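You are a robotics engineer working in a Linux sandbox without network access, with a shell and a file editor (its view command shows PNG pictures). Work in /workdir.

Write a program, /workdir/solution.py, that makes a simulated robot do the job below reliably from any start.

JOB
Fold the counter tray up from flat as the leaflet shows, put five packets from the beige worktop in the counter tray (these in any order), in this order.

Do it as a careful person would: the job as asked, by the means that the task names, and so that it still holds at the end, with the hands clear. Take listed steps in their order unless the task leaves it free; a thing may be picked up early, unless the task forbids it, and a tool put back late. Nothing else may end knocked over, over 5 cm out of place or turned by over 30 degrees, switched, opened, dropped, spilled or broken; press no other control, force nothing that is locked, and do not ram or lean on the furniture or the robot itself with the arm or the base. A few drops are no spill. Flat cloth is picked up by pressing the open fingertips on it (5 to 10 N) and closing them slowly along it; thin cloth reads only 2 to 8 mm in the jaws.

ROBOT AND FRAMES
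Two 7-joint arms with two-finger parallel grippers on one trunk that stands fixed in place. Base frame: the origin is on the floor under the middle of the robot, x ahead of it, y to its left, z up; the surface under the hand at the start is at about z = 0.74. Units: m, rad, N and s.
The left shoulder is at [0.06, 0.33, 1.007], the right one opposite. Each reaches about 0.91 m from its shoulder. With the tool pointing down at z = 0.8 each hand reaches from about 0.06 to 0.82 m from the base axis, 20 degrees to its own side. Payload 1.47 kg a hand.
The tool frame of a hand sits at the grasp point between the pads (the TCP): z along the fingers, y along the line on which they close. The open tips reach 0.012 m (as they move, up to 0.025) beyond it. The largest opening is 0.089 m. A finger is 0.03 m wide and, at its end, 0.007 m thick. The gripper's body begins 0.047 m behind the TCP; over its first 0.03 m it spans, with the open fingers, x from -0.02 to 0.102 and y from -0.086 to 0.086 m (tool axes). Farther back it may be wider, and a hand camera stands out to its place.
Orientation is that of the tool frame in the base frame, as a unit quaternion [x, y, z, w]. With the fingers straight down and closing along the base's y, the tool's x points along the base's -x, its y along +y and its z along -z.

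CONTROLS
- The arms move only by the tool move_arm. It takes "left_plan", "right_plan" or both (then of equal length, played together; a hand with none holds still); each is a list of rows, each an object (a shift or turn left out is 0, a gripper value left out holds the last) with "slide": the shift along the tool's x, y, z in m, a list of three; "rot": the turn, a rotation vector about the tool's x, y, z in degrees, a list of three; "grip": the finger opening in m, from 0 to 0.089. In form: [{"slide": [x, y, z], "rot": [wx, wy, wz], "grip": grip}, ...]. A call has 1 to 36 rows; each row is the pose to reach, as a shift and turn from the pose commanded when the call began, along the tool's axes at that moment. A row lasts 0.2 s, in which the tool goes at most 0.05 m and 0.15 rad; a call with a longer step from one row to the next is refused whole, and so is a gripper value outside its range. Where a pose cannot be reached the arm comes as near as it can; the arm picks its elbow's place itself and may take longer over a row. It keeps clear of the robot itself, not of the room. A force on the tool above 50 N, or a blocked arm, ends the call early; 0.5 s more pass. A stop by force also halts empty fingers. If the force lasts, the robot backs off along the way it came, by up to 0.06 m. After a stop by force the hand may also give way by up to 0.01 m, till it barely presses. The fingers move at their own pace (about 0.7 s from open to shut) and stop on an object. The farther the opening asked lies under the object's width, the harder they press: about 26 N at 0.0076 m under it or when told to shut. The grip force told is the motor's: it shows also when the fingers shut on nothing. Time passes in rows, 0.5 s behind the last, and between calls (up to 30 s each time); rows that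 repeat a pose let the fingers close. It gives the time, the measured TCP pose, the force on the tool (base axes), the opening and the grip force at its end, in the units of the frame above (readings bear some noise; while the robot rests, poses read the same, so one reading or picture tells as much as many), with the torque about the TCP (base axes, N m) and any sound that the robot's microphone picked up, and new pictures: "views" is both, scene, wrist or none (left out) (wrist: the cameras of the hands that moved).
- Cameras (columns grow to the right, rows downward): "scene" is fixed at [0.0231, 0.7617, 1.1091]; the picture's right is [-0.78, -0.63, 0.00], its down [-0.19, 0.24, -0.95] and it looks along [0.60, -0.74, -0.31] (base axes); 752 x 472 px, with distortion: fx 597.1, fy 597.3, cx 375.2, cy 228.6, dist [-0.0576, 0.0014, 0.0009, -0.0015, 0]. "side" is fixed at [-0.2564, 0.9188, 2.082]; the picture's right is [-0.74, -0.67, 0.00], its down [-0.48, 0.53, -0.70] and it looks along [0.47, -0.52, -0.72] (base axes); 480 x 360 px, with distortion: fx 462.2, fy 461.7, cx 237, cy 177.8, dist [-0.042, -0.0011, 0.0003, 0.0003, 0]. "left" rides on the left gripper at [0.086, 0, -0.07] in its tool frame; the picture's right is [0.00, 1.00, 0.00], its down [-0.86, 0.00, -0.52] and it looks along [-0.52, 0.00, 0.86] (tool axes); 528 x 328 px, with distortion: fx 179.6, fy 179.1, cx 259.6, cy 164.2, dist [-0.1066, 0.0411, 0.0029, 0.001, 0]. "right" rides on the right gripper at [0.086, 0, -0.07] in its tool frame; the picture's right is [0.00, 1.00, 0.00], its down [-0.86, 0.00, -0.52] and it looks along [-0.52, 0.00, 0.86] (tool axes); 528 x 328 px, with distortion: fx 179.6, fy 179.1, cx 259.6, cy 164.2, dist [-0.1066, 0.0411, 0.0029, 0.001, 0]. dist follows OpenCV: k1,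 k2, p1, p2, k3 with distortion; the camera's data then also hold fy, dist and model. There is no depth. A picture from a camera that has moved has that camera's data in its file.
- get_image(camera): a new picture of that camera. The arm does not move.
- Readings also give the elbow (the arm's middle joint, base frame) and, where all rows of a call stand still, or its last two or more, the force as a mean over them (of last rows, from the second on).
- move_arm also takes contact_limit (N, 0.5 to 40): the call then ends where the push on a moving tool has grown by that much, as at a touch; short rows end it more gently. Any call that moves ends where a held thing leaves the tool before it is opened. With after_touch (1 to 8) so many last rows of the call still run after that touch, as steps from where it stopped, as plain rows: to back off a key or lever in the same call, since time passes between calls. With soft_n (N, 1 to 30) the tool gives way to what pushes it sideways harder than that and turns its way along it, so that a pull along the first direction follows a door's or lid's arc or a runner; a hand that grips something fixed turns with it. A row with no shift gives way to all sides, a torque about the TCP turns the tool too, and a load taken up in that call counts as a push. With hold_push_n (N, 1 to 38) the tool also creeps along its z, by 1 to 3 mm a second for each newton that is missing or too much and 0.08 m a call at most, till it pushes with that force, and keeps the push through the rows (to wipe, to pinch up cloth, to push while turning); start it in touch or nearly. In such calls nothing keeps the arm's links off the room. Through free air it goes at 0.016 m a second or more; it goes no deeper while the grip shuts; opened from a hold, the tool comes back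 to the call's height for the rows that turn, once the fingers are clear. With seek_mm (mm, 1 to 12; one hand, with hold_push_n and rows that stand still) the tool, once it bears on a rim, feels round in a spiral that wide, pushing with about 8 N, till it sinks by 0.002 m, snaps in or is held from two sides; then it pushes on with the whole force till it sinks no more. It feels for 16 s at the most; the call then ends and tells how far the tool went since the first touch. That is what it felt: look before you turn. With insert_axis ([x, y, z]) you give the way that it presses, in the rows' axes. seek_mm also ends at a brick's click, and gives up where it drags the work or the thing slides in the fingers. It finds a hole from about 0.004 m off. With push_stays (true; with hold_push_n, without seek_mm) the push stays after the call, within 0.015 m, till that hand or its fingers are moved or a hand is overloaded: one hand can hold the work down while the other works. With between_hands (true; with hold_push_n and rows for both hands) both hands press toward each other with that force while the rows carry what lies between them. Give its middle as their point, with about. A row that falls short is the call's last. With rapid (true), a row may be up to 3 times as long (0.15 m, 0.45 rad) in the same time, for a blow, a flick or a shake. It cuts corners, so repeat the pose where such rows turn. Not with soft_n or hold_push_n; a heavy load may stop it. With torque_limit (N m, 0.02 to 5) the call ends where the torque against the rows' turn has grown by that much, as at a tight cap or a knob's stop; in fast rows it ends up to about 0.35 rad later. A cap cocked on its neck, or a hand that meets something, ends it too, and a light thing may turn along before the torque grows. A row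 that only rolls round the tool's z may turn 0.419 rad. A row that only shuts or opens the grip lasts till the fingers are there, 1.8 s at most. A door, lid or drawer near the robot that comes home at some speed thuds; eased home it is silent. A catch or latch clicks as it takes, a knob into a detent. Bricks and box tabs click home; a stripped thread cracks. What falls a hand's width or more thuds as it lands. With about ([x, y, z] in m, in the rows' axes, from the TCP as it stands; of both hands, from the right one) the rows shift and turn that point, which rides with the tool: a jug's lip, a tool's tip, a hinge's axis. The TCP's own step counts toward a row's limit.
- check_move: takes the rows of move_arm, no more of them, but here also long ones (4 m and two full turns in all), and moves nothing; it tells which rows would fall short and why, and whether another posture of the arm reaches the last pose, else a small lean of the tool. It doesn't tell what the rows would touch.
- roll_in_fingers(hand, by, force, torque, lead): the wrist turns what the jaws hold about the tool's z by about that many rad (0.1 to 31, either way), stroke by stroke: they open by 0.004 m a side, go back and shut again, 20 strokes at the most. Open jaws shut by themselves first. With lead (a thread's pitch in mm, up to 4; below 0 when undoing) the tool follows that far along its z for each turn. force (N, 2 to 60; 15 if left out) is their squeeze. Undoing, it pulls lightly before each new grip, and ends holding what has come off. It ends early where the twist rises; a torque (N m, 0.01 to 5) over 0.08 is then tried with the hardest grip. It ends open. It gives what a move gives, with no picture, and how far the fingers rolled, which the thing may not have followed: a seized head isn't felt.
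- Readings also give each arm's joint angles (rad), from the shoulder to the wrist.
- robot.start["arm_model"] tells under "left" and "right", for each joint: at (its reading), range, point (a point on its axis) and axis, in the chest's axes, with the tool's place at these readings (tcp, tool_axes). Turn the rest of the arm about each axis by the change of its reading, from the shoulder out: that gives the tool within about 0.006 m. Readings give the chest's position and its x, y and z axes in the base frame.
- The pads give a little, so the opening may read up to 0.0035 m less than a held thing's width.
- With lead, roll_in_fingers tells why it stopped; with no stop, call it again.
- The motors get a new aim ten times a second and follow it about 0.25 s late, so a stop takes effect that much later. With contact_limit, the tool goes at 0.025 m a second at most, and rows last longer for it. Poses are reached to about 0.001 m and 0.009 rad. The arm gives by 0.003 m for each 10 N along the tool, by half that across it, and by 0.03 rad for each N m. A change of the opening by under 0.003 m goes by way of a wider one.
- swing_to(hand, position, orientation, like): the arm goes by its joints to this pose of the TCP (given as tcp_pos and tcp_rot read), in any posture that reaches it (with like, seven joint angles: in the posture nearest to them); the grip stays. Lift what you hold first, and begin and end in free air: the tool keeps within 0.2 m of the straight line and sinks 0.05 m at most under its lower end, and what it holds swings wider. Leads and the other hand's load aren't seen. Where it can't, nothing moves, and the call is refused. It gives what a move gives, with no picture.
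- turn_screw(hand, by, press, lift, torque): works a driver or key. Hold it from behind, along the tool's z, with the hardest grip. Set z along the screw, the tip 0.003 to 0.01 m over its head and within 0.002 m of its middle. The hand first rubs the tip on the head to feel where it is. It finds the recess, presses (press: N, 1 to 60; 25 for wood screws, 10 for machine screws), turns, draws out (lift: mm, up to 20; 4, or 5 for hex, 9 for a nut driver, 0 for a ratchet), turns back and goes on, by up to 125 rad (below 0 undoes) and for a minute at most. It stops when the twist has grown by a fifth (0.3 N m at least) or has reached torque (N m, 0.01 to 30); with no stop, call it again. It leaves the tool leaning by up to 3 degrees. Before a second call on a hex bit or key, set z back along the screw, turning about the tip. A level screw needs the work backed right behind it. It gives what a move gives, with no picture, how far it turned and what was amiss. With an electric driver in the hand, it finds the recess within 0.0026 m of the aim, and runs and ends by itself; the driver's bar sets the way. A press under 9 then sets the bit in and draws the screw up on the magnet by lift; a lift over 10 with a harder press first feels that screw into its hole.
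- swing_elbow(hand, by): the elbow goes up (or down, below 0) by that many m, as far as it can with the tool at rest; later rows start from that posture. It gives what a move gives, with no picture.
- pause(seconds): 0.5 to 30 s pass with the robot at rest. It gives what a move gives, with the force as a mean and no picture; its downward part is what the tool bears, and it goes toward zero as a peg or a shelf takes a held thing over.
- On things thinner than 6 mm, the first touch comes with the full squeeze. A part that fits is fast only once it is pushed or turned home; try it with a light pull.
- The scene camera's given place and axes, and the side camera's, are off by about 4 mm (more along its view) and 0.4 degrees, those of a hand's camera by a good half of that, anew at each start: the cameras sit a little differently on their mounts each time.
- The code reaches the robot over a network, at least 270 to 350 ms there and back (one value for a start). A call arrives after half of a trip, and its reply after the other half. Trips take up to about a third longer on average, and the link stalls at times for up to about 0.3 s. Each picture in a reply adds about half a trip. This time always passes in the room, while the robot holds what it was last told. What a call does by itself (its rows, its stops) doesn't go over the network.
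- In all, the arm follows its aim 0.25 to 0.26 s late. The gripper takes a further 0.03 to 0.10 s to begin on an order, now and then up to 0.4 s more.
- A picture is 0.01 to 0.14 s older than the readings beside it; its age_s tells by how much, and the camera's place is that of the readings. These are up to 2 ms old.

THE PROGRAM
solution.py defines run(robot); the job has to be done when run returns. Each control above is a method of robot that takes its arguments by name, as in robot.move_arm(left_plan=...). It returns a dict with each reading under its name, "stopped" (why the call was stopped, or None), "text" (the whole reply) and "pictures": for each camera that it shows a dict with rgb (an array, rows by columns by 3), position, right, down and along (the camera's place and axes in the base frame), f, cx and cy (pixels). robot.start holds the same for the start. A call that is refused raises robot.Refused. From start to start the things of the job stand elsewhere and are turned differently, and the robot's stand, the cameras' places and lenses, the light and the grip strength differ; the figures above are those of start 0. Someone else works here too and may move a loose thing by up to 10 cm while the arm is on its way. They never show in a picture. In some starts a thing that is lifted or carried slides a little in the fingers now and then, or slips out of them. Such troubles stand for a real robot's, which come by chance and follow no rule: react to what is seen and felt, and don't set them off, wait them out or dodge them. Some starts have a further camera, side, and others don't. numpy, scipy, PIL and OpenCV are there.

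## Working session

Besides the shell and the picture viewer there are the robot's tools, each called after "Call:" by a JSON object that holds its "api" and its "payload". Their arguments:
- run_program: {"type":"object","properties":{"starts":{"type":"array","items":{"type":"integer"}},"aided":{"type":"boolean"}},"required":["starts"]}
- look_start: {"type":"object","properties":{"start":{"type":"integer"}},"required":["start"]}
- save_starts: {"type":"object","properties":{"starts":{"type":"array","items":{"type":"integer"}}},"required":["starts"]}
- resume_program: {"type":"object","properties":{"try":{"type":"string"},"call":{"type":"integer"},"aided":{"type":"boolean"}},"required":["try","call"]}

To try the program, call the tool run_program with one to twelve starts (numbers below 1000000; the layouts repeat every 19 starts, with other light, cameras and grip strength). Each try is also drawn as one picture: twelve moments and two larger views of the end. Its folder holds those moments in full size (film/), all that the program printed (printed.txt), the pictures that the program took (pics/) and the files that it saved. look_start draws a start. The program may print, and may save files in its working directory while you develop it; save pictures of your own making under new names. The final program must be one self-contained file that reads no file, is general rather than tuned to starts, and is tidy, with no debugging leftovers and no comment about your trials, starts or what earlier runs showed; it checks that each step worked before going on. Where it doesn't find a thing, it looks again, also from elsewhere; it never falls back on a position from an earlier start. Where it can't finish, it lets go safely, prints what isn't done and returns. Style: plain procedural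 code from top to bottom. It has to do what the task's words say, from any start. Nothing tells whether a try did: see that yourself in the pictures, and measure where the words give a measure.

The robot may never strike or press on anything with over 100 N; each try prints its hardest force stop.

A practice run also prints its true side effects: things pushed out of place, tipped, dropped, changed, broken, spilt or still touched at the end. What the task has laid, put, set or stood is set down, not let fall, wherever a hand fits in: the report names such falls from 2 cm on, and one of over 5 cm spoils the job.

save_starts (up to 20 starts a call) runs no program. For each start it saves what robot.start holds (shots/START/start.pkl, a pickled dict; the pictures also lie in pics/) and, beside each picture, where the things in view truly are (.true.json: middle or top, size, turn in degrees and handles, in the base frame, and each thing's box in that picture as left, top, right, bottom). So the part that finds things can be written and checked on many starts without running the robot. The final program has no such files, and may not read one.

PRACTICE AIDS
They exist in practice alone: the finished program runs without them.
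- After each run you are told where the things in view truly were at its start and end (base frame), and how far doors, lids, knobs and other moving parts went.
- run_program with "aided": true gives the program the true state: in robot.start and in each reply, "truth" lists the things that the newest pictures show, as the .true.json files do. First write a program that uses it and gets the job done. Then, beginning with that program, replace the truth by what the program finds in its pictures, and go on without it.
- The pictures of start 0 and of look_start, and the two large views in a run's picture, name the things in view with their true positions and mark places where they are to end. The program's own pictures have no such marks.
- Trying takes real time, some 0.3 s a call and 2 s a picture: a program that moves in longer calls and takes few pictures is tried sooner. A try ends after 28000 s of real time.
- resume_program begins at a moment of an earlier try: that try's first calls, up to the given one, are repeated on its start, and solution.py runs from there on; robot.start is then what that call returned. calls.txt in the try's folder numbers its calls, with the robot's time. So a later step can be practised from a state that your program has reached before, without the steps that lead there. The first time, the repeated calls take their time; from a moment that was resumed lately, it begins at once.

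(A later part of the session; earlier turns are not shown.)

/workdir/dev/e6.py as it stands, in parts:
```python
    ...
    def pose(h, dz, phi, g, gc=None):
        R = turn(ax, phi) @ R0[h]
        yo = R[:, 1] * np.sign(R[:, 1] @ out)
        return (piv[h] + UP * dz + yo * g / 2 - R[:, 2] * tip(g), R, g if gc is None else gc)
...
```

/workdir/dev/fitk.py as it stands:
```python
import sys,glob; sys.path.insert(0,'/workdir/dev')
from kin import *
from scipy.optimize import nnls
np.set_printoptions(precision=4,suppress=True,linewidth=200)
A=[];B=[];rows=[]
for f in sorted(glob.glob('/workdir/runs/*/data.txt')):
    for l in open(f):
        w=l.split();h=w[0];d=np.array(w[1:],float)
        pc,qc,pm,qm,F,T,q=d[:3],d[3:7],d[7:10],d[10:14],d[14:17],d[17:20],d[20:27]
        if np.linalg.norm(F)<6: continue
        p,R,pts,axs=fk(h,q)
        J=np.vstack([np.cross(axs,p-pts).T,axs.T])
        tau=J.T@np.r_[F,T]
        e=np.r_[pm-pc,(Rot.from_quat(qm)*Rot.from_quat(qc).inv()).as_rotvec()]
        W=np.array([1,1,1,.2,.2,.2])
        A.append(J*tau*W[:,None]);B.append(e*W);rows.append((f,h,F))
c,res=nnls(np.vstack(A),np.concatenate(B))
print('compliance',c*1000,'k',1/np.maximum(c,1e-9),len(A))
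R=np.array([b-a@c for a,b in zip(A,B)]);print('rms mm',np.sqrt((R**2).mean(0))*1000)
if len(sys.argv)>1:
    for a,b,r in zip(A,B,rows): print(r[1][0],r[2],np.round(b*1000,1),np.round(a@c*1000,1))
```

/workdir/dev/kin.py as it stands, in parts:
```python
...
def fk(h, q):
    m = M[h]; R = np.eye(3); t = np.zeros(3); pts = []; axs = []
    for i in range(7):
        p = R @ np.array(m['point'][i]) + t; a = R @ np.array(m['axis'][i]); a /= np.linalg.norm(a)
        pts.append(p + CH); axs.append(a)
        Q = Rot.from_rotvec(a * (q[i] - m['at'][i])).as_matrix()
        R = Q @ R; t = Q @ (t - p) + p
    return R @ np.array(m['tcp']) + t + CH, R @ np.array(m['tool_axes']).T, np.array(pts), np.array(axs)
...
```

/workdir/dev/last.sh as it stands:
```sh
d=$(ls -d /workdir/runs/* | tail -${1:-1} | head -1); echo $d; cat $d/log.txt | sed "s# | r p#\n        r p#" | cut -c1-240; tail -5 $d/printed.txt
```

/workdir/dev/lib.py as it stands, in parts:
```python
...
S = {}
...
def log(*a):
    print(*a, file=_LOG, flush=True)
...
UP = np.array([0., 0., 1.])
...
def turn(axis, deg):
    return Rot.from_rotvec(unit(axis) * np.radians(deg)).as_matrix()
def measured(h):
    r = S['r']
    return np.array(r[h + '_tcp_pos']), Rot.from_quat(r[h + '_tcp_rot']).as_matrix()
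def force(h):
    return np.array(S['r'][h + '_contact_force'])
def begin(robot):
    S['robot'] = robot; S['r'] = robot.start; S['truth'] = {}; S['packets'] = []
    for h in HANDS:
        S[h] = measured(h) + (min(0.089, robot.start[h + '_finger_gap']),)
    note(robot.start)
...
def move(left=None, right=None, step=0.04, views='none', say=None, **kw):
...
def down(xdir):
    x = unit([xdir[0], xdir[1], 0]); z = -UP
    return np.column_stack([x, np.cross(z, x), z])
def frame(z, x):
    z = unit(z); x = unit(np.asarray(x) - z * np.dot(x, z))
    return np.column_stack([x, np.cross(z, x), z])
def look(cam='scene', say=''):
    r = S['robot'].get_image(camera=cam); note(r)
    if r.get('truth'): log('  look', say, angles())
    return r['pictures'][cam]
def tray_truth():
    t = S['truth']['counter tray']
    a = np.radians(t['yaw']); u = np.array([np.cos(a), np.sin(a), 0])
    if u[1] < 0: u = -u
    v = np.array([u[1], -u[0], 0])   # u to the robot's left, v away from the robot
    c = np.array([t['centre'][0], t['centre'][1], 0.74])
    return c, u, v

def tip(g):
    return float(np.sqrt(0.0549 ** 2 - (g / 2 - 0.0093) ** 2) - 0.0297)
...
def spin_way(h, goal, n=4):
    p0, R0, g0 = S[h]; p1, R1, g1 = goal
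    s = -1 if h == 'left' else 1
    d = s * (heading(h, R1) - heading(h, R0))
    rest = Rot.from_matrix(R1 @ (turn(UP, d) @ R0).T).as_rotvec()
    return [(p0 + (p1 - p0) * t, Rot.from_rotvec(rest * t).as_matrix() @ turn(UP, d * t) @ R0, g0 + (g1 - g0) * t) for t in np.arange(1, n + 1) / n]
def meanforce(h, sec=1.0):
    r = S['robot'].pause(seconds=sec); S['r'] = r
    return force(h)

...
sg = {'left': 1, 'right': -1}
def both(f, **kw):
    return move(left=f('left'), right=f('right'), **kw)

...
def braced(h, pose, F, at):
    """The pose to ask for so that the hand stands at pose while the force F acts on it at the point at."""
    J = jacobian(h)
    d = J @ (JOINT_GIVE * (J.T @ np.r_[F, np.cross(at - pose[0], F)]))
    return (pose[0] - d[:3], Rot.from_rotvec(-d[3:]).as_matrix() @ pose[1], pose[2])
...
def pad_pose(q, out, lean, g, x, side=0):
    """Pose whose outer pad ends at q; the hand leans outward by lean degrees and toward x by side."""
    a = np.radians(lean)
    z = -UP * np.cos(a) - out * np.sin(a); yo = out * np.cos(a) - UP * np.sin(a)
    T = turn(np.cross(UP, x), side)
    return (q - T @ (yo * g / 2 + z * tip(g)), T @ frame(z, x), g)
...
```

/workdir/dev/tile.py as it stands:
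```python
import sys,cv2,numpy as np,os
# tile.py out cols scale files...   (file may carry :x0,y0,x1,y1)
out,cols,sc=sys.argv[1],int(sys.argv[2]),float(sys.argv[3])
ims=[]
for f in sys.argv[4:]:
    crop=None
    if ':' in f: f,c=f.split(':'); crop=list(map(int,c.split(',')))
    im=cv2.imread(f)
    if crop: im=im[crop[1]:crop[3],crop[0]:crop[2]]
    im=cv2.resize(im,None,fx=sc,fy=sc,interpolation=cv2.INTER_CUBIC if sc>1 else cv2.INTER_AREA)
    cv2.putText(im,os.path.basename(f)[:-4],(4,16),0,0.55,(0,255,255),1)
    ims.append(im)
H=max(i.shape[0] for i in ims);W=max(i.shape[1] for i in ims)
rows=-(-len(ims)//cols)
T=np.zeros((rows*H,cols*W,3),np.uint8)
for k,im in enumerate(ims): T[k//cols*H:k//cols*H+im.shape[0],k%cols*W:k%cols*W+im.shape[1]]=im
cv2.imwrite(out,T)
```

Call:
{"api": "run_program", "payload": {"starts": [10], "aided": true}}

```text
start 10: the program ran to its end; ended at 32 s after 13 calls; force stops 0; side effects: none; picture: runs/016_start10/film.png
truly, at the start (base frame, m): counter tray middle [0.509, -0.016, 0.741], turned 104.0 degrees; packet middle [0.417, 0.362, 0.76], turned -96.0 degrees; counter tray inside top [0.505, -0.016, 0.743], turned 104.0 degrees; packet middle [0.512, 0.327, 0.76], turned -85.0 degrees; packet middle [0.624, -0.371, 0.76], turned -84.0 degrees; packet middle [0.706, 0.231, 0.76], turned -80.0 degrees; packet middle [0.433, -0.336, 0.76], turned -100.0 degrees; counter tray right inner wall middle [0.453, 0.217, 0.741], turned to 0.0 degrees (shut 90.0, open 0.0); counter tray right wall top middle [0.46, 0.188, 0.741], turned to 0.0 degrees (shut 90.0, open 0.0); counter tray right outer wall middle [0.467, 0.159, 0.741], turned to 0.0 degrees (shut 90.0, open 0.0); counter tray right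 front ear middle [0.565, 0.187, 0.741], turned to 0.0 degrees (shut 90.0, open 0.0); counter tray left back ear middle [0.453, -0.219, 0.741], turned to 0.0 degrees (shut 90.0, open 0.0); counter tray left outer wall middle [0.551, -0.191, 0.741], turned to 0.0 degrees (shut 90.0, open 0.0); counter tray right back ear middle [0.367, 0.14, 0.741], turned to 0.0 degrees (shut 90.0, open 0.0); counter tray back wall middle [0.409, -0.04, 0.741], turned to 0.0 degrees (shut 90.0, open 0.0); counter tray left wall top middle [0.558, -0.22, 0.741], turned to 0.0 degrees (shut 90.0, open 0.0)
truly, at the end (base frame, m): counter tray middle [0.498, -0.02, 0.742], turned 103.0 degrees; packet middle [0.417, 0.362, 0.76], turned -96.0 degrees; counter tray inside top [0.494, -0.021, 0.743], turned 103.0 degrees; packet middle [0.512, 0.327, 0.76], turned -85.0 degrees; packet middle [0.624, -0.371, 0.76], turned -84.0 degrees; packet middle [0.706, 0.231, 0.76], turned -80.0 degrees; packet middle [0.433, -0.336, 0.76], turned -100.0 degrees; counter tray back wall middle [0.408, -0.041, 0.763], turned to 53.3 degrees (shut 90.0, open 0.0); counter tray front wall middle [0.597, 0.003, 0.749], turned to 17.2 degrees (shut 90.0, open 0.0); counter tray left back ear middle [0.451, -0.22, 0.762], turned to 0.0 degrees (shut 90.0, open 0.0); counter tray right front ear middle [0.554, 0.183, 0.749], turned to -0.2 degrees (shut 90.0, open 0.0); counter tray right back ear middle [0.367, 0.139, 0.762], turned to 0.0 degrees (shut 90.0, open 0.0); counter tray left front ear middle [0.638, -0.176, 0.749], turned to -0.2 degrees (shut 90.0, open 0.0); leaflet middle [0.841, -0.073, 0.873], turned -78.0 degrees; counter tray left outer wall middle [0.539, -0.195, 0.742], turned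 to -0.0 degrees (shut 90.0, open 0.0); counter tray right outer wall middle [0.457, 0.155, 0.742], turned to 0.0 degrees (shut 90.0, open 0.0)
truly, parts that move: counter tray right inner wall turns from 90 (shut) to 0 (open) degrees: 0 at the start, 0 to 0 on the way, 0 at the end; counter tray right wall top turns from 90 (shut) to 0 (open) degrees: 0 at the start, 0 to 0 on the way, 0 at the end; counter tray right outer wall turns from 90 (shut) to 0 (open) degrees: 0 at the start, 0 to 0.1 on the way, 0 at the end; counter tray right front ear turns from 90 (shut) to 0 (open) degrees: 0 at the start, -0.2 to 0 on the way, -0.2 at the end; counter tray left back ear turns from 90 (shut) to 0 (open) degrees: 0 at the start, 0 to 0 on the way, 0 at the end; counter tray left outer wall turns from 90 (shut) to 0 (open) degrees: 0 at the start, 0 to 0.1 on the way, -0 at the end; counter tray right back ear turns from 90 (shut) to 0 (open) degrees: 0 at the start, 0 to 0 on the way, 0 at the end; counter tray back wall turns from 90 (shut) to 0 (open) degrees: 0 at the start, 0 to 105.1 on the way, 53.3 at the end
```

```bash
cd /workdir; sh dev/last.sh
```

```text
/workdir/runs/016_start10
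dz 0.0017150163040056121
dz 0.00191501630400559
[squeeze] t=19.4 l p [0.6053 0.0107 0.7645] err [12.5  9.4  5.6] f [18.3  6.8  2.1] tq [0.17, -0.44, -0.15] gap 0.0580/10
        r p [ 0.411  -0.0459  0.7657] err [-12.8  -5.9  -7. ] f [-19.9  -7.2  -0.9] tq [-0.16, 0.41, -0.14] gap 0.0571/11  
[28] t=21.7 l p [0.5923 0.0085 0.7861] err [13.6 11.1  7.1] f [20.4  8.8  2.7] tq [0.24, -0.45, -0.12] gap 0.0657/12
        r p [ 0.4254 -0.0425  0.7918] err [-11.3  -5.3  -3.4] f [-18.8  -8.7   5.8] tq [-0.26, 0.58, -0.12] gap 0.0667/12  
      bw=34.8 fw=27.5 tray [0.506, -0.016, 0.741] 105.0 tilt 0
[release] t=24.0 l p [0.6143 0.0105 0.8038] err [ 0.6 -2.   0.1] f [-0.1 -0.2  0.5] tq [-0.03, -0.05, -0.01] gap 0.0663/0
        r p [ 0.4042 -0.046   0.8043] err [-0.1 -1.5  0.4] f [-0.1  0.2  0.2] tq [-0.01, 0.04, -0.04] gap 0.0664/0  
      bw=12.3 fw=8.4 tray [0.509, -0.017, 0.741] 103.0 tilt 0
[again] t=25.9 l p [0.6159 0.0106 0.7698] err [ 0.1 -0.  -0.4] f [-0.2  0.5  1.4] tq [0.01, -0.03, -0.01] gap 0.0505/0
        r p [ 0.4016 -0.0465  0.7709] err [-0.6 -1.9  0.5] f [ 0.1 -0.2  0.3] tq [-0.04, -0.01, -0.03] gap 0.0505/0  
[35] t=28.1 l p [0.601  0.0049 0.7915] err [10.3  5.3  5.3] f [18.1  2.1  1.5] tq [0.05, -0.45, 0.18] gap 0.0528/9
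        r p [ 0.415  -0.0413  0.7966] err [-9.1 -1.9 -2. ] f [-14.5  -2.1   4.3] tq [0.0, 0.42, 0.18] gap 0.0528/9  
      bw=43.0 fw=33.4 tray [0.505, -0.018, 0.741] 103.0 tilt 0
[65] t=29.6 l p [0.577  0.0035 0.8056] err [4.5 2.9 1. ] f [ 7.7  0.8 -0.6] tq [0.09, -0.14, 0.13] gap 0.0514/4
        r p [ 0.4364 -0.0422  0.8124] err [-5.2 -2.1 -2.7] f [-7.5 -1.4 -0.5] tq [-0.03, 0.2, -0.07] gap 0.0514/4  
      bw=105.1 fw=37.7 tray [0.483, -0.024, 0.748] 103.0 tilt 3
[release] t=31.6 l p [0.6201 0.0145 0.8555] err [ 0.1 -0.5 -1.1] f [ 0.5 -0.6 -0.4] tq [0.03, 0.01, 0.03] gap 0.0557/0
        r p [ 0.3976 -0.0497  0.8567] err [-0.4 -0.7 -0.1] f [ 0.1 -0.1  0.3] tq [-0.04, -0.02, 0.03] gap 0.0562/0  
      bw=53.3 fw=17.2 tray [0.498, -0.02, 0.742] 103.0 tilt 0
```

```bash
cd /workdir; cat > dev/e9.py <<'E'

def lean_frame(x, out, lean, side):
    a = np.radians(lean)
    return turn(np.cross(UP, x), side) @ frame(-UP * np.cos(a) - out * np.sin(a), x)
def touch(h, pose, depth=0.012):
    move(**{h: (pose[0] - UP * depth, pose[1], pose[2])}, step=0.002, contact_limit=3)
    return measured(h)[0][2]
def fold_wall(side, hp, hh, top=165, dwell=0):
    look()
    c, u, v = tray_truth(); out = v * side
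    Rh = lean_frame(u * sg[hh], out, 0, 22)
    qh = c + u * sg[hh] * 0.025 + UP * 0.003
    H0 = (qh - Rh[:, 2] * tip(0) - Rh[:, 0] * 0.015, Rh, 0.0)
    cp = c + u * sg[hp] * 0.015
    g = 0.07
    def P(r, z, lean, gg=g, F=0, V=0, sd=0):
        q = cp + out * (r - F * 0.00013) + UP * (z + dz)
        return braced(hp, pad_pose(q, out, lean, gg, u * sg[hp], sd), out * F + UP * V, q)
    dz = 0
    move(**{hh: [(H0[0] + UP * 0.1, Rh, 0), (H0[0] + UP * 0.005, Rh, 0)], hp: [P(0.14, 0.10, 4), P(0.136, 0.006, 4)]})
    z = touch(hh, S[hh]); log('holder dz', z - H0[0][2]); H0 = (H0[0] + UP * (z - H0[0][2]), Rh, 0)
    def H(F=0, V=30):
        return braced(hh, H0, UP * V - out * F, qh)
    dz = touch(hp, S[hp]) - P(0.136, 0, 4)[0][2]; log('dz', dz)
    move(**{hh: [H(0, 15), H()], hp: P(0.136, 0.0003, 4)}, say='hold')
    def arc(th, lean, N, gg=g):
        a = np.radians(th); t = min(th / 12, 1) * 6.5
        F = N * np.cos(a) + t * np.sin(a); V = N * np.sin(a) - t * np.cos(a)
        return P(0.0765 + L * np.cos(a), L * np.sin(a), lean, gg, F, V), H(F * 0.7)
    rows = [(P(0.13, 0, 4, V=1), H()), (P(0.13, 0, 4, F=10, V=1), H(6)), (P(0.13, 0, 4, F=18, V=1), H(12))]
    move(**{hp: [r[0] for r in rows], hh: [r[1] for r in rows]}, step=0.006, say='squeeze')
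    rows = [arc(6, 3, 20), arc(14, 1, 20), arc(24, -1, 19), arc(34, -3, 18), arc(45, -4, 17)]
    move(**{hp: [r[0] for r in rows], hh: [r[1] for r in rows]}, say='45', views='scene')
    move(**{hp: [P(0.125, 0.028, 0, 0.074), P(0.14, 0.022, 4, 0.074), P(0.145, 0.05, 4, 0.074), P(0.145, 0.05, 6, 0)], hh: H()}, say='release', views='scene')
    def T(r, z, lean, sd, F=0, V=0):
        q = cp + out * r + UP * (z + dz)
        R = lean_frame(u * sg[hp], out, lean, sd)
        yo = R[:, 1] * np.sign(R[:, 1] @ out)
        return braced(hp, (q + yo * 0.007 - R[:, 2] * tip(0), R, 0), out * F + UP * V, q), H(F * 0.6)
    def push(th, lean, sd):
        a = np.radians(th)
        if th < 70: return T(0.0765 + L * np.cos(a), L * np.sin(a) - 0.009 - th / 70 * 0.004, lean, sd, 12, -3)
        return T(0.0765 + 0.042 * np.cos(a) + 0.0015 * np.sin(a), 0.0015 + 0.042 * np.sin(a) - 0.0015 * np.cos(a) + 0.015 * np.sin(np.radians(sd)), lean, sd, 10 * np.sin(a), -10 * np.cos(a))
    def go(rows, **kw):
        move(**{hp: [r[0] for r in rows], hh: [r[1] for r in rows]}, **kw)
    go([T(0.145, 0.05, 8, 0), T(0.142, 0.004, 8, 0), T(0.132, 0.004, 8, 0)], say='shut')
    go([push(20, 8, 0), push(35, 8, 3), push(50, 9, 6), push(65, 10, 9)], say='65', views='scene')
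    go([push(80, 11, 12), push(95, 12, 14)], say='95', views='scene')
    go([push(110, 13, 15), push(125, 14, 16)], say='125', views='scene')
    go([push(137, 14, 16), push(150, 14, 16)], say='150', views='scene')
    go([push(top, 14, 16)], say='top', views='both')
    if dwell:
        meanforce(hp, dwell); log('dwell', force(hp))
    go([push(th, 14, 16) for th in (150, 130, 110, 90, 75)] + [T(0.11, 0.05, 8, 12), T(0.11, 0.1, 8, 12)], say='back', views='both')
    move(**{hh: [H(0, 0), (H0[0] + UP * 0.1, Rh, 0)]}, say='up')
def run(robot):
    begin(robot)
    c, u, v = tray_truth()
    both(lambda h: spin_way(h, (c + u * 0.2 * sg[h] + UP * 0.17, down(u * sg[h]), 0), 6))
    b, f = ('left', 'right') if v[1] > 0 else ('right', 'left')
    fold_wall(1, b, f)
    both(lambda h: (c + u * 0.15 * sg[h] + UP * 0.17, down(u * sg[h]), 0))
    fold_wall(-1, f, b, dwell=10)
    both(lambda h: (c + u * 0.15 * sg[h] + UP * 0.17, down(u * sg[h]), 0), views='both', say='end')
E
cat dev/lib.py dev/e9.py > solution.py
cat > dev/last.sh <<'E'
d=$(ls -d /workdir/runs/* | tail -${1:-1} | head -1); echo $d; cat $d/log.txt | sed -E 's/ tq \[[^]]*\]//g; s/ p \[[^]]*\]//g; s/\[ +/[/g; s/  +/ /g' | cut -c1-260; tail -5 $d/printed.txt
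E
```

```text
(no output)
```

Call:
{"api": "run_program", "payload": {"starts": [10], "aided": true}}

```text
start 10: the program ran to its end; ended at 80 s after 36 calls; force stops 1, the hardest at 50 N; side effects: none; picture: runs/017_start10/film.png
truly, at the start (base frame, m): counter tray middle [0.509, -0.016, 0.741], turned 104.0 degrees; packet middle [0.417, 0.362, 0.76], turned -96.0 degrees; counter tray inside top [0.505, -0.016, 0.743], turned 104.0 degrees; packet middle [0.512, 0.327, 0.76], turned -85.0 degrees; packet middle [0.624, -0.371, 0.76], turned -84.0 degrees; packet middle [0.706, 0.231, 0.76], turned -80.0 degrees; packet middle [0.433, -0.336, 0.76], turned -100.0 degrees; counter tray right inner wall middle [0.453, 0.217, 0.741], turned to 0.0 degrees (shut 90.0, open 0.0); counter tray right wall top middle [0.46, 0.188, 0.741], turned to 0.0 degrees (shut 90.0, open 0.0); counter tray right outer wall middle [0.467, 0.159, 0.741], turned to 0.0 degrees (shut 90.0, open 0.0); counter tray right front ear middle [0.565, 0.187, 0.741], turned to 0.0 degrees (shut 90.0, open 0.0); counter tray left back ear middle [0.453, -0.219, 0.741], turned to 0.0 degrees (shut 90.0, open 0.0); counter tray left outer wall middle [0.551, -0.191, 0.741], turned to 0.0 degrees (shut 90.0, open 0.0); counter tray right back ear middle [0.367, 0.14, 0.741], turned to 0.0 degrees (shut 90.0, open 0.0); counter tray back wall middle [0.409, -0.04, 0.741], turned to 0.0 degrees (shut 90.0, open 0.0); counter tray left wall top middle [0.558, -0.22, 0.741], turned to 0.0 degrees (shut 90.0, open 0.0)
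truly, at the end (base frame, m): counter tray middle [0.503, -0.02, 0.741], turned 106.0 degrees; packet middle [0.417, 0.362, 0.76], turned -96.0 degrees; counter tray inside top [0.499, -0.021, 0.743], turned 106.0 degrees; packet middle [0.512, 0.327, 0.76], turned -85.0 degrees; packet middle [0.624, -0.371, 0.76], turned -84.0 degrees; packet middle [0.706, 0.231, 0.76], turned -80.0 degrees; packet middle [0.433, -0.336, 0.76], turned -100.0 degrees; counter tray left outer wall middle [0.552, -0.193, 0.742], turned to 0.1 degrees (shut 90.0, open 0.0); counter tray right outer wall middle [0.455, 0.153, 0.742], turned to 0.7 degrees (shut 90.0, open 0.0); counter tray right wall top middle [0.447, 0.182, 0.742], turned to -0.0 degrees (shut 90.0, open 0.0); counter tray left wall top middle [0.56, -0.222, 0.742], turned to -0.0 degrees (shut 90.0, open 0.0); counter tray right inner wall middle [0.439, 0.21, 0.742], turned to -0.0 degrees (shut 90.0, open 0.0); counter tray left inner wall middle [0.568, -0.251, 0.742], turned to -0.0 degrees (shut 90.0, open 0.0); counter tray right front ear middle [0.552, 0.185, 0.742], turned to 0.0 degrees (shut 90.0, open 0.0); counter tray left front ear middle [0.651, -0.17, 0.742], turned to 0.0 degrees (shut 90.0, open 0.0); counter tray left back ear middle [0.455, -0.225, 0.742], turned to 0.1 degrees (shut 90.0, open 0.0)
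truly, parts that move: counter tray right inner wall turns from 90 (shut) to 0 (open) degrees: 0 at the start, 0 to 0 on the way, -0 at the end; counter tray right wall top turns from 90 (shut) to 0 (open) degrees: 0 at the start, 0 to 0 on the way, -0 at the end; counter tray right outer wall turns from 90 (shut) to 0 (open) degrees: 0 at the start, 0 to 0.7 on the way, 0.7 at the end; counter tray right front ear turns from 90 (shut) to 0 (open) degrees: 0 at the start, 0 to 0 on the way, 0 at the end; counter tray left back ear turns from 90 (shut) to 0 (open) degrees: 0 at the start, 0 to 0.1 on the way, 0.1 at the end; counter tray left outer wall turns from 90 (shut) to 0 (open) degrees: 0 at the start, 0 to 0.1 on the way, 0.1 at the end; counter tray right back ear turns from 90 (shut) to 0 (open) degrees: 0 at the start, 0 to 0.3 on the way, 0.3 at the end; counter tray back wall turns from 90 (shut) to 0 (open) degrees: 0 at the start, 0 to 1.8 on the way, 0 at the end
```

```bash
cd /workdir; sh dev/last.sh
```

```text
/workdir/runs/017_start10
 look tray [0.509, -0.016, 0.741] 104.0 tilt 0
holder dz 5.1531307792562764e-05
dz 9.126014637428348e-05
[hold] t=17.7 l err [0.8 -0.1 -0.3] f [0.4 0. 1.4] gap 0.0700/0 | r err [6.2 2.9 11.4] f [3.2 3.4 15.8] gap 0.0000/22 
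[squeeze] t=19.9 l err [9.9 6.3 5. ] f [11.5 5.8 4.4] gap 0.0730/8 | r err [-0.8 2.7 7.5] f [-8. 1.3 16. ] gap 0.0000/22 
[45] t=21.2 l err [24.6 7.9 -24.2] f [-0.5 1. 1.6] gap 0.0700/0 | r err [1.3 1.5 8.2] f [-0.4 0. -0.8] gap 0.0000/22 stopped in row 3 (right hand): the force on the tool passed its limit at 50 N (the readings are from after the stop) stops so far: 1, the harde
 fw=1.3 tray [0.499, -0.023, 0.741] 105.0 tilt 0
[release] t=23.6 l err [0.5 0.1 -0.7] f [-0.1 0.3 0.2] gap 0.0000/23 | r err [7.3 0.4 11. ] f [2.5 0.6 17. ] gap 0.0000/22 stops so far: 1, the hardest at 50 N
 fw=1.3 tray [0.498, -0.023, 0.741] 105.0 tilt 0
[shut] t=25.4 l err [1.1 0.5 -1.4] f [1.1 -0.9 -0.4] gap 0.0000/23 | r err [7.3 0.2 11. ] f [4.5 0.9 15.5] gap 0.0000/22 stops so far: 1, the hardest at 50 N
[65] t=27.0 l err [0.9 0.5 -0.3] f [-0.3 0.7 -0.3] gap 0.0000/23 | r err [3.2 0.7 8.9] f [-1.2 0.1 14.6] gap 0.0000/22 stops so far: 1, the hardest at 50 N
 fw=1.3 tray [0.498, -0.023, 0.741] 105.0 tilt 0
[95] t=28.4 l err [0.7 0. -0.6] f [0.2 -0.4 0.3] gap 0.0000/23 | r err [3.8 0.6 9.1] f [-1.7 -1.2 16.8] gap 0.0000/22 stops so far: 1, the hardest at 50 N
 fw=1.3 tray [0.498, -0.023, 0.741] 105.0 tilt 0
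[125] t=29.8 l err [0.5 0. -0.3] f [-0.6 -0.1 0. ] gap 0.0000/23 | r err [4.5 0.6 9.5] f [-1.2 0.3 16. ] gap 0.0000/22 stops so far: 1, the hardest at 50 N
 fw=1.3 tray [0.498, -0.023, 0.741] 105.0 tilt 0
[150] t=31.1 l err [0.9 -0.4 -0.2] f [-0.5 0.6 -0.2] gap 0.0000/23 | r err [5.5 0.5 10.1] f [0.1 -0.8 17.9] gap 0.0000/22 stops so far: 1, the hardest at 50 N
 fw=1.3 tray [0.498, -0.023, 0.741] 105.0 tilt 0
[top] t=32.3 l err [0.7 -0.5 0.3] f [0.3 -0.3 0.7] gap 0.0000/22 | r err [6.4 0.4 10.6] f [1. -0.5 17.4] gap 0.0000/22 stops so far: 1, the hardest at 50 N
 fw=1.3 tray [0.498, -0.023, 0.741] 105.0 tilt 0
[back] t=35.4 l err [0.5 -0.5 -0.4] f [-0.6 0.4 0.4] gap 0.0000/23 | r err [7.2 0.4 11.1] f [4.6 -0.3 14.2] gap 0.0000/22 stops so far: 1, the hardest at 50 N
 fw=1.3 tray [0.498, -0.023, 0.741] 105.0 tilt 0
[up] t=37.6 r err [0.9 0.4 -0.3] f [-0.8 -0.4 -0.9] gap 0.0000/22 stops so far: 1, the hardest at 50 N
 look tray [0.498, -0.023, 0.741] 105.0 tilt 0
holder dz -4.846869220742622e-05
dz 0.00039126014637436146
[hold] t=47.5 l err [8.9 -5. 13.3] f [5.7 -3.7 16. ] gap 0.0000/22 | r err [0. -1.1 0. ] f [-0.7 0.3 0.7] gap 0.0697/0 stops so far: 1, the hardest at 50 N
[squeeze] t=49.3 l err [13.6 0.1 16.6] f [10.7 1.3 22. ] gap 0.0000/22 | r err [-6.4 -3.4 -3.7] f [-11.3 -5. 0. ] gap 0.0722/6 stops so far: 1, the hardest at 50 N
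[45] t=51.1 l err [10.5 -1.6 16.1] f [2.8 2.8 23.1] gap 0.0000/22 | r err [-0.1 -1.9 -0.9] f [-2.2 -2.2 -1. ] gap 0.0697/0 stops so far: 1, the hardest at 50 N
 fw=1.2 rbe=0.3 row=0.7 tray [0.498, -0.023, 0.741] 105.0 tilt 0
[release] t=53.4 l err [1.7 -6.4 13. ] f [-5.1 -3. 22.1] gap 0.0000/22 | r err [-0.5 -0.3 0.2] f [-0.3 0.2 -0.1] gap 0.0000/23 stops so far: 1, the hardest at 50 N
 fw=1.2 rbe=0.3 row=0.7 tray [0.498, -0.022, 0.741] 105.0 tilt 0
[shut] t=55.2 l err [1.8 -6.2 13. ] f [-4.6 -2.5 21.5] gap 0.0000/22 | r err [-0. -1. 0.5] f [1.1 -0.3 -0.3] gap 0.0000/23 stops so far: 1, the hardest at 50 N
[65] t=56.9 l err [7.1 -3.6 14.8] f [-1. 0.5 24. ] gap 0.0000/22 | r err [0.3 -1.3 -0. ] f [0.4 -0.2 -0.1] gap 0.0000/22 stops so far: 1, the hardest at 50 N
 fw=1.2 rbe=0.3 row=0.7 tray [0.498, -0.022, 0.741] 105.0 tilt 0
[95] t=58.2 l err [6.2 -4.1 14.5] f [-0.8 -0.4 23.3] gap 0.0000/23 | r err [-0.9 -1.5 -0.6] f [0.8 1.3 -0.1] gap 0.0000/23 stops so far: 1, the hardest at 50 N
 fw=1.2 rbe=0.3 row=0.7 tray [0.498, -0.022, 0.741] 105.0 tilt 0
[125] t=59.6 l err [5.5 -4.5 14.2] f [-1.6 0.2 22.6] gap 0.0000/22 | r err [0.2 -1.4 0.8] f [-0.6 0.7 0.3] gap 0.0000/22 stops so far: 1, the hardest at 50 N
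 fw=1.2 rbe=0.3 row=0.7 tray [0.498, -0.022, 0.741] 105.0 tilt 0
[150] t=61.0 l err [4.2 -5.2 13.7] f [-3.3 -2. 22.3] gap 0.0000/22 | r err [-0.4 -0.7 -0.1] f [-0.8 0.1 -0.3] gap 0.0000/22 stops so far: 1, the hardest at 50 N
 fw=1.2 rbe=0.3 row=0.7 tray [0.498, -0.022, 0.741] 105.0 tilt 0
[top] t=62.1 l err [3.2 -5.7 13.4] f [-4. -2.5 20.5] gap 0.0000/22 | r err [-0.7 -0.5 -0.2] f [-0.1 0.4 0.3] gap 0.0000/23 stops so far: 1, the hardest at 50 N
 fw=1.2 rbe=0.3 row=0.7 tray [0.498, -0.022, 0.741] 105.0 tilt 0
dwell [0.8 0.3 -0.3]
[back] t=75.9 l err [2.2 -6.2 12.9] f [-5.8 -2. 21.2] gap 0.0000/22 | r err [-1.1 -1.4 -0.4] f [-0.5 0.4 -1.2] gap 0.0000/22 stops so far: 1, the hardest at 50 N
 fw=1.2 rbe=0.3 row=0.7 tray [0.498, -0.022, 0.741] 105.0 tilt 0
[up] t=78.1 l err [-0.1 -1.1 0.3] f [-1.2 0.5 0. ] gap 0.0000/23 stops so far: 1, the hardest at 50 N
[end] t=79.9 l err [0.9 -0.2 0.1] f [-0.3 -0.2 -0.4] gap 0.0000/23 | r err [-1.5 -2. -0.9] f [0.6 -0.1 0.6] gap 0.0000/22 stops so far: 1, the hardest at 50 N
 row=0.7 tray [0.503, -0.02, 0.741] 106.0 tilt 0
```

```bash
cd /workdir; python dev/fitk.py 1 | awk 'NR<=2 || NR%3==0'; cat runs/017_start10/calls.txt | sed -n 1,10p | cut -c1-150; ls runs/017_start10/pics/*png | head -12 | xargs -n1 basename | tr '\n' ' '; ls runs/017_start10/film
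```

```text
compliance [ 0.7627  1.7871  1.3458  0.6848  1.6253  4.3657 21.1085] k [1311.118   559.5582  743.0648 1460.2456  615.289   229.0567   47.3744] 35
rms mm [0.9123 1.5334 1.3518 1.2959 1.1304 0.5685]
l [15.6  5.7  0.2] [ 9.8  7.3  4.   2.6 -4.5  1.5] [10.3  7.4  5.   1.1 -5.6  1.6]
r [-22.8  -9.   -0.7] [-14.6  -4.7  -8.7  -4.3   8.3   1.3] [-13.8  -3.8  -9.2  -4.4   8.1   1.3]
l [20.4  8.8  2.7] [13.6 11.1  7.1  3.  -8.   3.2] [14.6 10.4  8.   1.1 -7.7  2.9]
r [-14.5  -2.1   4.3] [-9.1 -1.9 -2.  -1.9  4.   2.2] [-6.1  0.4 -3.2 -1.8  2.7  2.1]
r [ 3.2  3.4 15.8] [ 6.2  2.9 11.4  2.4 -3.2 -0.2] [ 5.5  3.8  9.9  3.  -3.6 -0.4]
r [ 2.5  0.6 17. ] [ 7.3  0.4 11.   2.  -3.5 -0.5] [ 6.2  2.5  9.8  2.8 -3.8 -0.6]
r [-1.7 -1.2 16.8] [ 3.8  0.6  9.1  0.8 -1.4  0.1] [ 4.   2.5  8.1  2.5 -2.3 -0.5]
r [ 1.  -0.5 17.4] [ 6.4  0.4 10.6  1.7 -3.3 -0.9] [ 5.6  2.2  9.4  2.6 -3.3 -0.8]
l [10.7  1.3 22. ] [13.6  0.1 16.6 -1.2 -6.3  3.1] [14.7 -0.4 16.6 -3.4 -8.3  2.7]
l [-5.1 -3.  22.1] [ 1.7 -6.4 13.  -2.5 -1.5 -1.1] [ 2.8 -7.6 12.1 -4.1 -2.7 -0.5]
l [-0.8 -0.4 23.3] [ 6.2 -4.1 14.5 -2.1 -3.1  0.7] [ 6.7 -5.1 13.7 -3.9 -4.6  0.5]
l [-4.  -2.5 20.5] [ 3.2 -5.7 13.4 -2.6 -0.7  0.2] [ 3.1 -6.6 11.4 -3.8 -2.8 -0.3]
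1 8.0 s move_arm
2 8.3 s get_image
3 11.9 s move_arm
4 13.7 s move_arm
5 15.7 s move_arm
6 17.7 s move_arm
7 19.9 s move_arm
8 21.2 s move_arm
9 23.6 s move_arm
10 25.4 s move_arm
000_left.png 000_right.png 000_scene.png 000_side.png 003_scene.png 011_scene.png 012_scene.png 014_scene.png 015_scene.png 016_scene.png 017_scene.png 018_left.png 00_0s.png
01_8s.png
02_21s.png
03_27s.png
04_30s.png
05_32s.png
06_46s.png
07_53s.png
08_58s.png
09_61s.png
10_76s.png
11_80s.png
```

```bash
cd /workdir; python dev/tile.py tmp/a.png 2 1 runs/017_start10/pics/011_scene.png runs/017_start10/pics/017_scene.png runs/017_start10/pics/018_left.png runs/017_start10/film/06_46s.png
```

```text
(no output)
```

View /workdir/tmp/a.png

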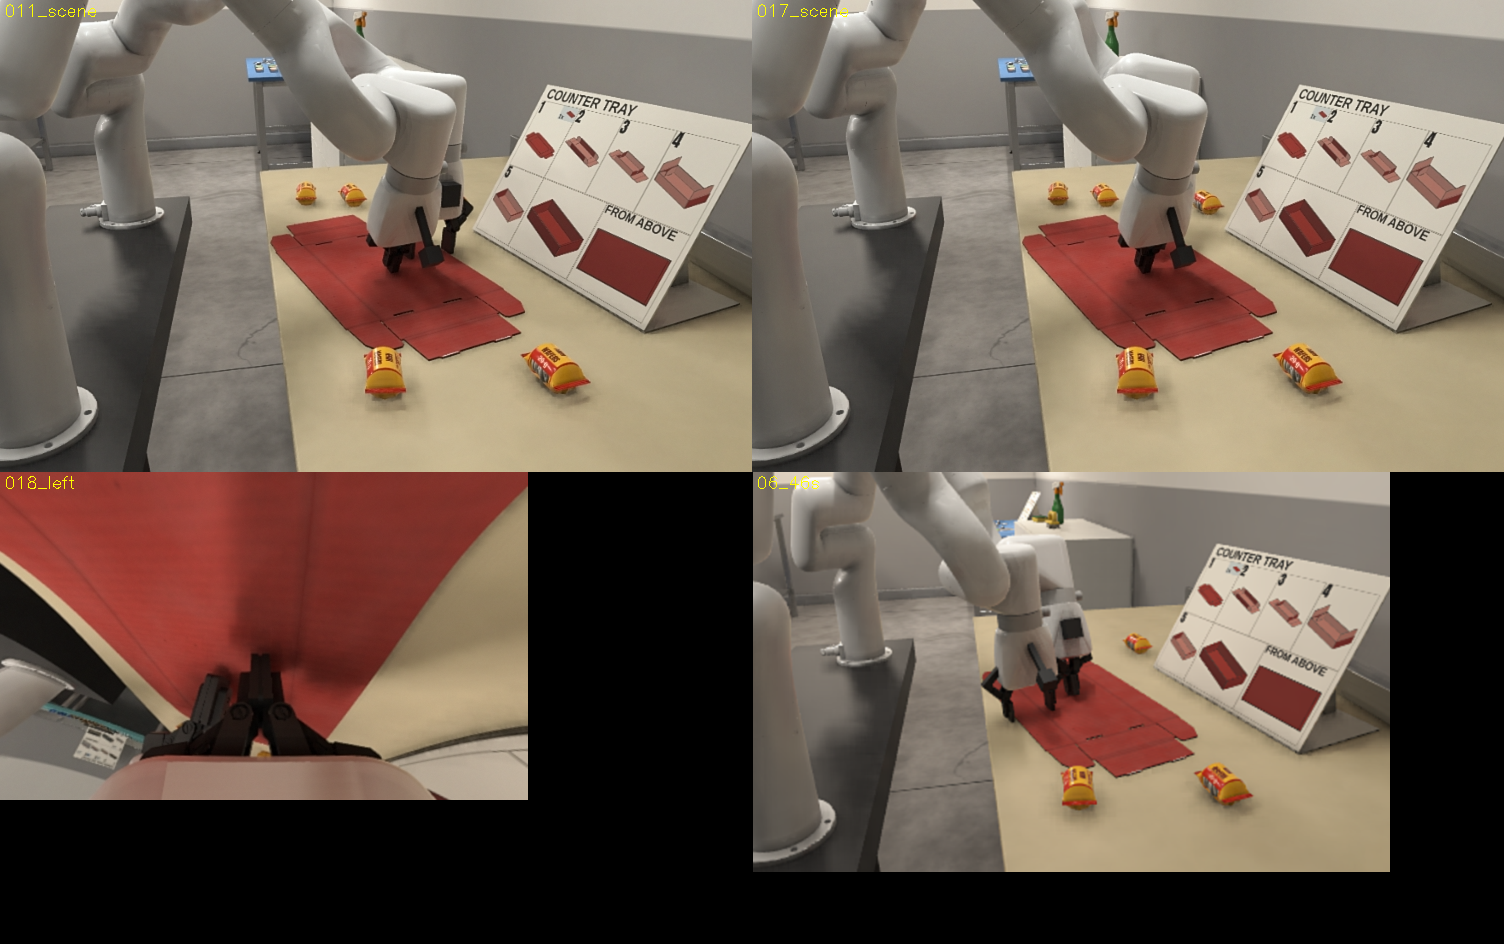

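```bash
cd /workdir; cat >> dev/fitk.py <<'E'
AA=np.vstack(A);BB=np.concatenate(B)
for grp in ([[0,1],[2,3],[4,5,6]],[[0,1],[2,3,4],[5,6]],[[0],[1],[2],[3],[4,5,6]],[[0,1],[2,3,4],[5],[6]]):
    G=np.array([[i in g for g in grp] for i in range(7)],float)
    c,res=nnls(AA@G,BB); R=(BB-AA@G@c).reshape(-1,6)
    print(grp,c*1000,'rms',np.sqrt((R**2).mean(0))*1000)
E
python dev/fitk.py; python - <<'E'
import sys; sys.path.insert(0,'/workdir/dev')
from kin import *
import glob
np.set_printoptions(precision=2,suppress=True,linewidth=200)
# joint-space view: error solved by least norm in the torque-weighted sense
n=0
for f in sorted(glob.glob('/workdir/runs/*/data.txt')):
    for l in open(f):
        w=l.split();h=w[0];d=np.array(w[1:],float)
        pc,qc,pm,qm,F,T,q=d[:3],d[3:7],d[7:10],d[10:14],d[14:17],d[17:20],d[20:27]
        if np.linalg.norm(F)<12: continue
        p,R,pts,axs=fk(h,q)
        J=np.vstack([np.cross(axs,p-pts).T,axs.T])
        tau=J.T@np.r_[F,T]
        e=np.r_[pm-pc,(Rot.from_quat(qm)*Rot.from_quat(qc).inv()).as_rotvec()]
        n+=1
        if n%3==0: print(h[0],tau,np.linalg.pinv(J)@e*1000)
E
```

```text
compliance [ 0.7627  1.7871  1.3458  0.6848  1.6253  4.3657 21.1085] k [1311.118   559.5582  743.0648 1460.2456  615.289   229.0567   47.3744] 35
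rms mm [0.9123 1.5334 1.3518 1.2959 1.1304 0.5685]
[[0, 1], [2, 3], [4, 5, 6]] [1.5005 0.9114 4.1367] rms [0.8693 1.9477 1.8663 1.1749 1.0359 0.7091]
[[0, 1], [2, 3, 4], [5, 6]] [1.5406 0.8903 4.241 ] rms [0.9123 1.7815 1.8027 1.2684 1.0771 0.8061]
[[0], [1], [2], [3], [4, 5, 6]] [0.6742 1.7699 1.3469 0.6858 4.3944] rms [0.9059 1.5598 1.359  1.282  1.1215 0.7396]
[[0, 1], [2, 3, 4], [5], [6]] [ 1.5585  0.884   4.2191 32.5081] rms [0.9172 1.8106 1.7525 1.2761 1.0489 0.5623]
l [-12.17  -1.46 -13.02  -3.44  -1.93  -5.85  -0.27] [-13.83   7.73 -17.93 -16.44  -8.09 -11.76   0.09]
r [ 2.97  4.92  3.79 10.64  0.16  5.62  0.18] [ 0.11 -1.66  3.64 17.17  1.64 23.48 -1.37]
l [-7.2  -2.79 -7.39 -2.49 -0.48 -5.16  0.12] [ -4.32   0.36 -13.04  -7.39  -2.49 -14.37   9.14]
l [-6.69 -3.5  -7.69 -3.12 -1.44 -3.2   0.02] [ -1.07  -3.98 -13.37   1.62  -4.32 -18.6    4.21]
r [-0.86 -8.34 -3.15 -7.    0.87 -1.53 -0.06] [ -0.76 -16.18  -9.11  -6.91  -6.01   1.23   1.48]
r [ 0.46 -7.63 -1.48 -4.91  0.62 -0.13  0.04] [  2.24 -14.83  -9.02  -5.1  -10.76   5.41   7.08]
r [-1.46 -7.46 -3.61 -6.26  0.64 -1.69 -0.05] [  4.54 -15.85 -11.64  -7.08 -12.82  -1.89   6.44]
r [ 1.43  1.85  2.27  5.95 -0.17  3.2  -0.17] [-3.72 -2.07  5.22  9.32  3.54 11.2  -6.93]
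l [  2.56 -10.9    1.43  -6.92   0.41  -0.14   0.09] [  8.69 -23.24  -8.15  -4.15 -18.03  12.44  17.12]
l [  0.45 -11.33  -1.    -7.42   0.28  -1.16   0.03] [  9.1  -21.77 -14.54  -8.61 -24.89  11.78  24.45]
l [  2.77 -10.48   1.71  -6.23   0.36   0.13   0.08] [ 11.69 -22.46 -10.31  -4.15 -18.64   9.59  26.91]
```

```bash
cd /workdir; sed -i 's/^JOINT_GIVE = .*/JOINT_GIVE = np.array([0.75, 1.75, 1.3, 0.75, 4.4, 4.4, 7.0]) \/ 1000/' dev/lib.py; cat >> dev/lib.py <<'E'
def lean_frame(x, out, lean, side):
    a = np.radians(lean)
    return turn(np.cross(UP, x), side) @ frame(-UP * np.cos(a) - out * np.sin(a), x)
def touch(h, pose, depth=0.012):
    move(**{h: (pose[0] - UP * depth, pose[1], pose[2])}, step=0.002, contact_limit=3)
    return measured(h)[0][2]
E
cat > dev/e10.py <<'E'

def fold_wall(side, hp, hh, top=165, dwell=0):
    look()
    c, u, v = tray_truth(); out = v * side
    Rh = lean_frame(u * sg[hh], out, 0, 22)
    qh = c + u * sg[hh] * 0.025 - out * 0.005 + UP * 0.003
    H0 = (qh - Rh[:, 2] * tip(0) - Rh[:, 0] * 0.015, Rh, 0.0)
    cp = c + u * sg[hp] * 0.015
    def H(F=0, V=30):
        return braced(hh, H0, UP * V - out * F, qh)
    def T(r, z, lean, sd, F=0, V=0):
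        q = cp + out * r + UP * z
        R = lean_frame(u * sg[hp], out, lean, sd)
        yo = R[:, 1] * np.sign(R[:, 1] @ out)
        return braced(hp, (q + yo * 0.007 - R[:, 2] * tip(0), R, 0), out * F + UP * V, q), H(F * 0.6)
    def push(th, lean, sd):
        a = np.radians(th)
        if th < 70: return T(0.0765 + L * np.cos(a), L * np.sin(a) - 0.011 - th / 70 * 0.002, lean, sd, 12, -3)
        return T(0.0765 + 0.042 * np.cos(a) + 0.0015 * np.sin(a), 0.0015 + 0.042 * np.sin(a) - 0.0015 * np.cos(a) + 0.015 * np.sin(np.radians(sd)), lean, sd, 10 * np.sin(a), -10 * np.cos(a))
    def go(rows, **kw):
        move(**{hp: [r[0] for r in rows], hh: [r[1] for r in rows]}, **kw)
    move(**{hh: [(H0[0] + UP * 0.1, Rh, 0), (H0[0] + UP * 0.005, Rh, 0)], hp: [T(0.145, 0.1, 8, 0)[0], T(0.142, 0.004, 8, 0)[0]]})
    move(**{hh: [H(0, 0), H(0, 15), H()]}, step=0.006, say='hold')
    go([T(0.132, 0.004, 8, 0), push(20, 8, 0), push(35, 8, 3), push(50, 9, 6), push(65, 10, 9)], say='65', views='scene')
    go([push(80, 11, 12), push(95, 12, 14)], say='95', views='scene')
    go([push(110, 13, 15), push(125, 14, 16)], say='125', views='scene')
    go([push(137, 14, 16), push(150, 14, 16)], say='150', views='scene')
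    go([push(top, 14, 16)], say='top', views='both')
    if dwell:
        meanforce(hp, dwell); log('dwell', force(hp))
    go([push(th, 14, 16) for th in (150, 130, 110, 90, 75)] + [T(0.11, 0.05, 8, 12), T(0.11, 0.1, 8, 12)], say='back', views='both')
    move(**{hh: [H(0, 0), (H0[0] + UP * 0.1, Rh, 0)]}, say='up')
def run(robot):
    begin(robot)
    look()
    c, u, v = tray_truth()
    both(lambda h: (c + u * 0.15 * sg[h] + UP * 0.17, down(u * sg[h]), 0))
    b, f = ('left', 'right') if v[1] > 0 else ('right', 'left')
    fold_wall(1, b, f)
    both(lambda h: (c + u * 0.15 * sg[h] + UP * 0.17, down(u * sg[h]), 0))
    fold_wall(-1, f, b, dwell=10)
    both(lambda h: (c + u * 0.15 * sg[h] + UP * 0.17, down(u * sg[h]), 0), views='both', say='end')
E
cat dev/lib.py dev/e10.py > solution.py; tail -3 runs/016_start10/calls.txt
```

```text
11 28.1 s move_arm
12 29.6 s move_arm
13 31.6 s move_arm
```

Call:
{"api": "resume_program", "payload": {"try": "016_start10", "call": 13, "aided": true}}

```text
start 10: the program ran to its end; ended at 85 s after 25 calls; force stops 3, the hardest at 50 N; side effects: none; picture: runs/018_start10/film.png
truly, at the start (base frame, m): counter tray middle [0.509, -0.016, 0.741], turned 104.0 degrees; packet middle [0.417, 0.362, 0.76], turned -96.0 degrees; counter tray inside top [0.505, -0.016, 0.743], turned 104.0 degrees; packet middle [0.512, 0.327, 0.76], turned -85.0 degrees; packet middle [0.624, -0.371, 0.76], turned -84.0 degrees; packet middle [0.706, 0.231, 0.76], turned -80.0 degrees; packet middle [0.433, -0.336, 0.76], turned -100.0 degrees; counter tray right inner wall middle [0.453, 0.217, 0.741], turned to 0.0 degrees (shut 90.0, open 0.0); counter tray right wall top middle [0.46, 0.188, 0.741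], turned to 0.0 degrees (shut 90.0, open 0.0); counter tray right outer wall middle [0.467, 0.159, 0.741], turned to 0.0 degrees (shut 90.0, open 0.0); counter tray right front ear middle [0.565, 0.187, 0.741], turned to 0.0 degrees (shut 90.0, open 0.0); counter tray left back ear middle [0.453, -0.219, 0.741], turned to 0.0 degrees (shut 90.0, open 0.0); counter tray left outer wall middle [0.551, -0.191, 0.741], turned to 0.0 degrees (shut 90.0, open 0.0); counter tray right back ear middle [0.367, 0.14, 0.741], turned to 0.0 degrees (shut 90.0, open 0.0); counter tray back wall middle [0.409, -0.04, 0.741], turned to 0.0 degrees (shut 90.0, open 0.0); counter tray left wall top middle [0.558, -0.22, 0.741], turned to 0.0 degrees (shut 90.0, open 0.0)
truly, at the end (base frame, m): counter tray middle [0.532, -0.002, 0.741], turned 110.0 degrees; packet middle [0.417, 0.362, 0.76], turned -96.0 degrees; counter tray inside top [0.528, -0.003, 0.743], turned 110.0 degrees; packet middle [0.512, 0.327, 0.76], turned -85.0 degrees; packet middle [0.624, -0.371, 0.76], turned -84.0 degrees; packet middle [0.706, 0.231, 0.76], turned -80.0 degrees; packet middle [0.433, -0.336, 0.76], turned -100.0 degrees; counter tray left back ear middle [0.51, -0.207, 0.762], turned to -0.0 degrees (shut 90.0, open 0.0); counter tray right back ear middle [0.382, 0.139, 0.762], turned to 0.0 degrees (shut 90.0, open 0.0); counter tray right outer wall middle [0.469, 0.167, 0.742], turned to 0.1 degrees (shut 90.0, open 0.0); counter tray left outer wall middle [0.595, -0.171, 0.742], turned to 0.1 degrees (shut 90.0, open 0.0); counter tray right front ear middle [0.546, 0.2, 0.766], turned to -0.6 degrees (shut 90.0, open 0.0); counter tray right wall top middle [0.459, 0.195, 0.742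], turned to -0.0 degrees (shut 90.0, open 0.0); counter tray left wall top middle [0.605, -0.199, 0.742], turned to -0.0 degrees (shut 90.0, open 0.0); counter tray right inner wall middle [0.448, 0.222, 0.742], turned to -0.0 degrees (shut 90.0, open 0.0); counter tray left inner wall middle [0.615, -0.226, 0.742], turned to -0.0 degrees (shut 90.0, open 0.0)
truly, parts that move: counter tray right inner wall turns from 90 (shut) to 0 (open) degrees: 0 at the start, 0 to 0 on the way, -0 at the end; counter tray right wall top turns from 90 (shut) to 0 (open) degrees: 0 at the start, 0 to 0 on the way, -0 at the end; counter tray right outer wall turns from 90 (shut) to 0 (open) degrees: 0 at the start, 0 to 0.3 on the way, 0.1 at the end; counter tray right front ear turns from 90 (shut) to 0 (open) degrees: 0 at the start, -7.4 to 0 on the way, -0.6 at the end; counter tray left back ear turns from 90 (shut) to 0 (open) degrees: 0 at the start, 0 to 0 on the way, -0 at the end; counter tray left outer wall turns from 90 (shut) to 0 (open) degrees: 0 at the start, 0 to 1 on the way, 0.1 at the end; counter tray right back ear turns from 90 (shut) to 0 (open) degrees: 0 at the start, 0 to 0 on the way, 0 at the end; counter tray back wall turns from 90 (shut) to 0 (open) degrees: 0 at the start, 0 to 105.1 on the way, 53.3 at the end
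```

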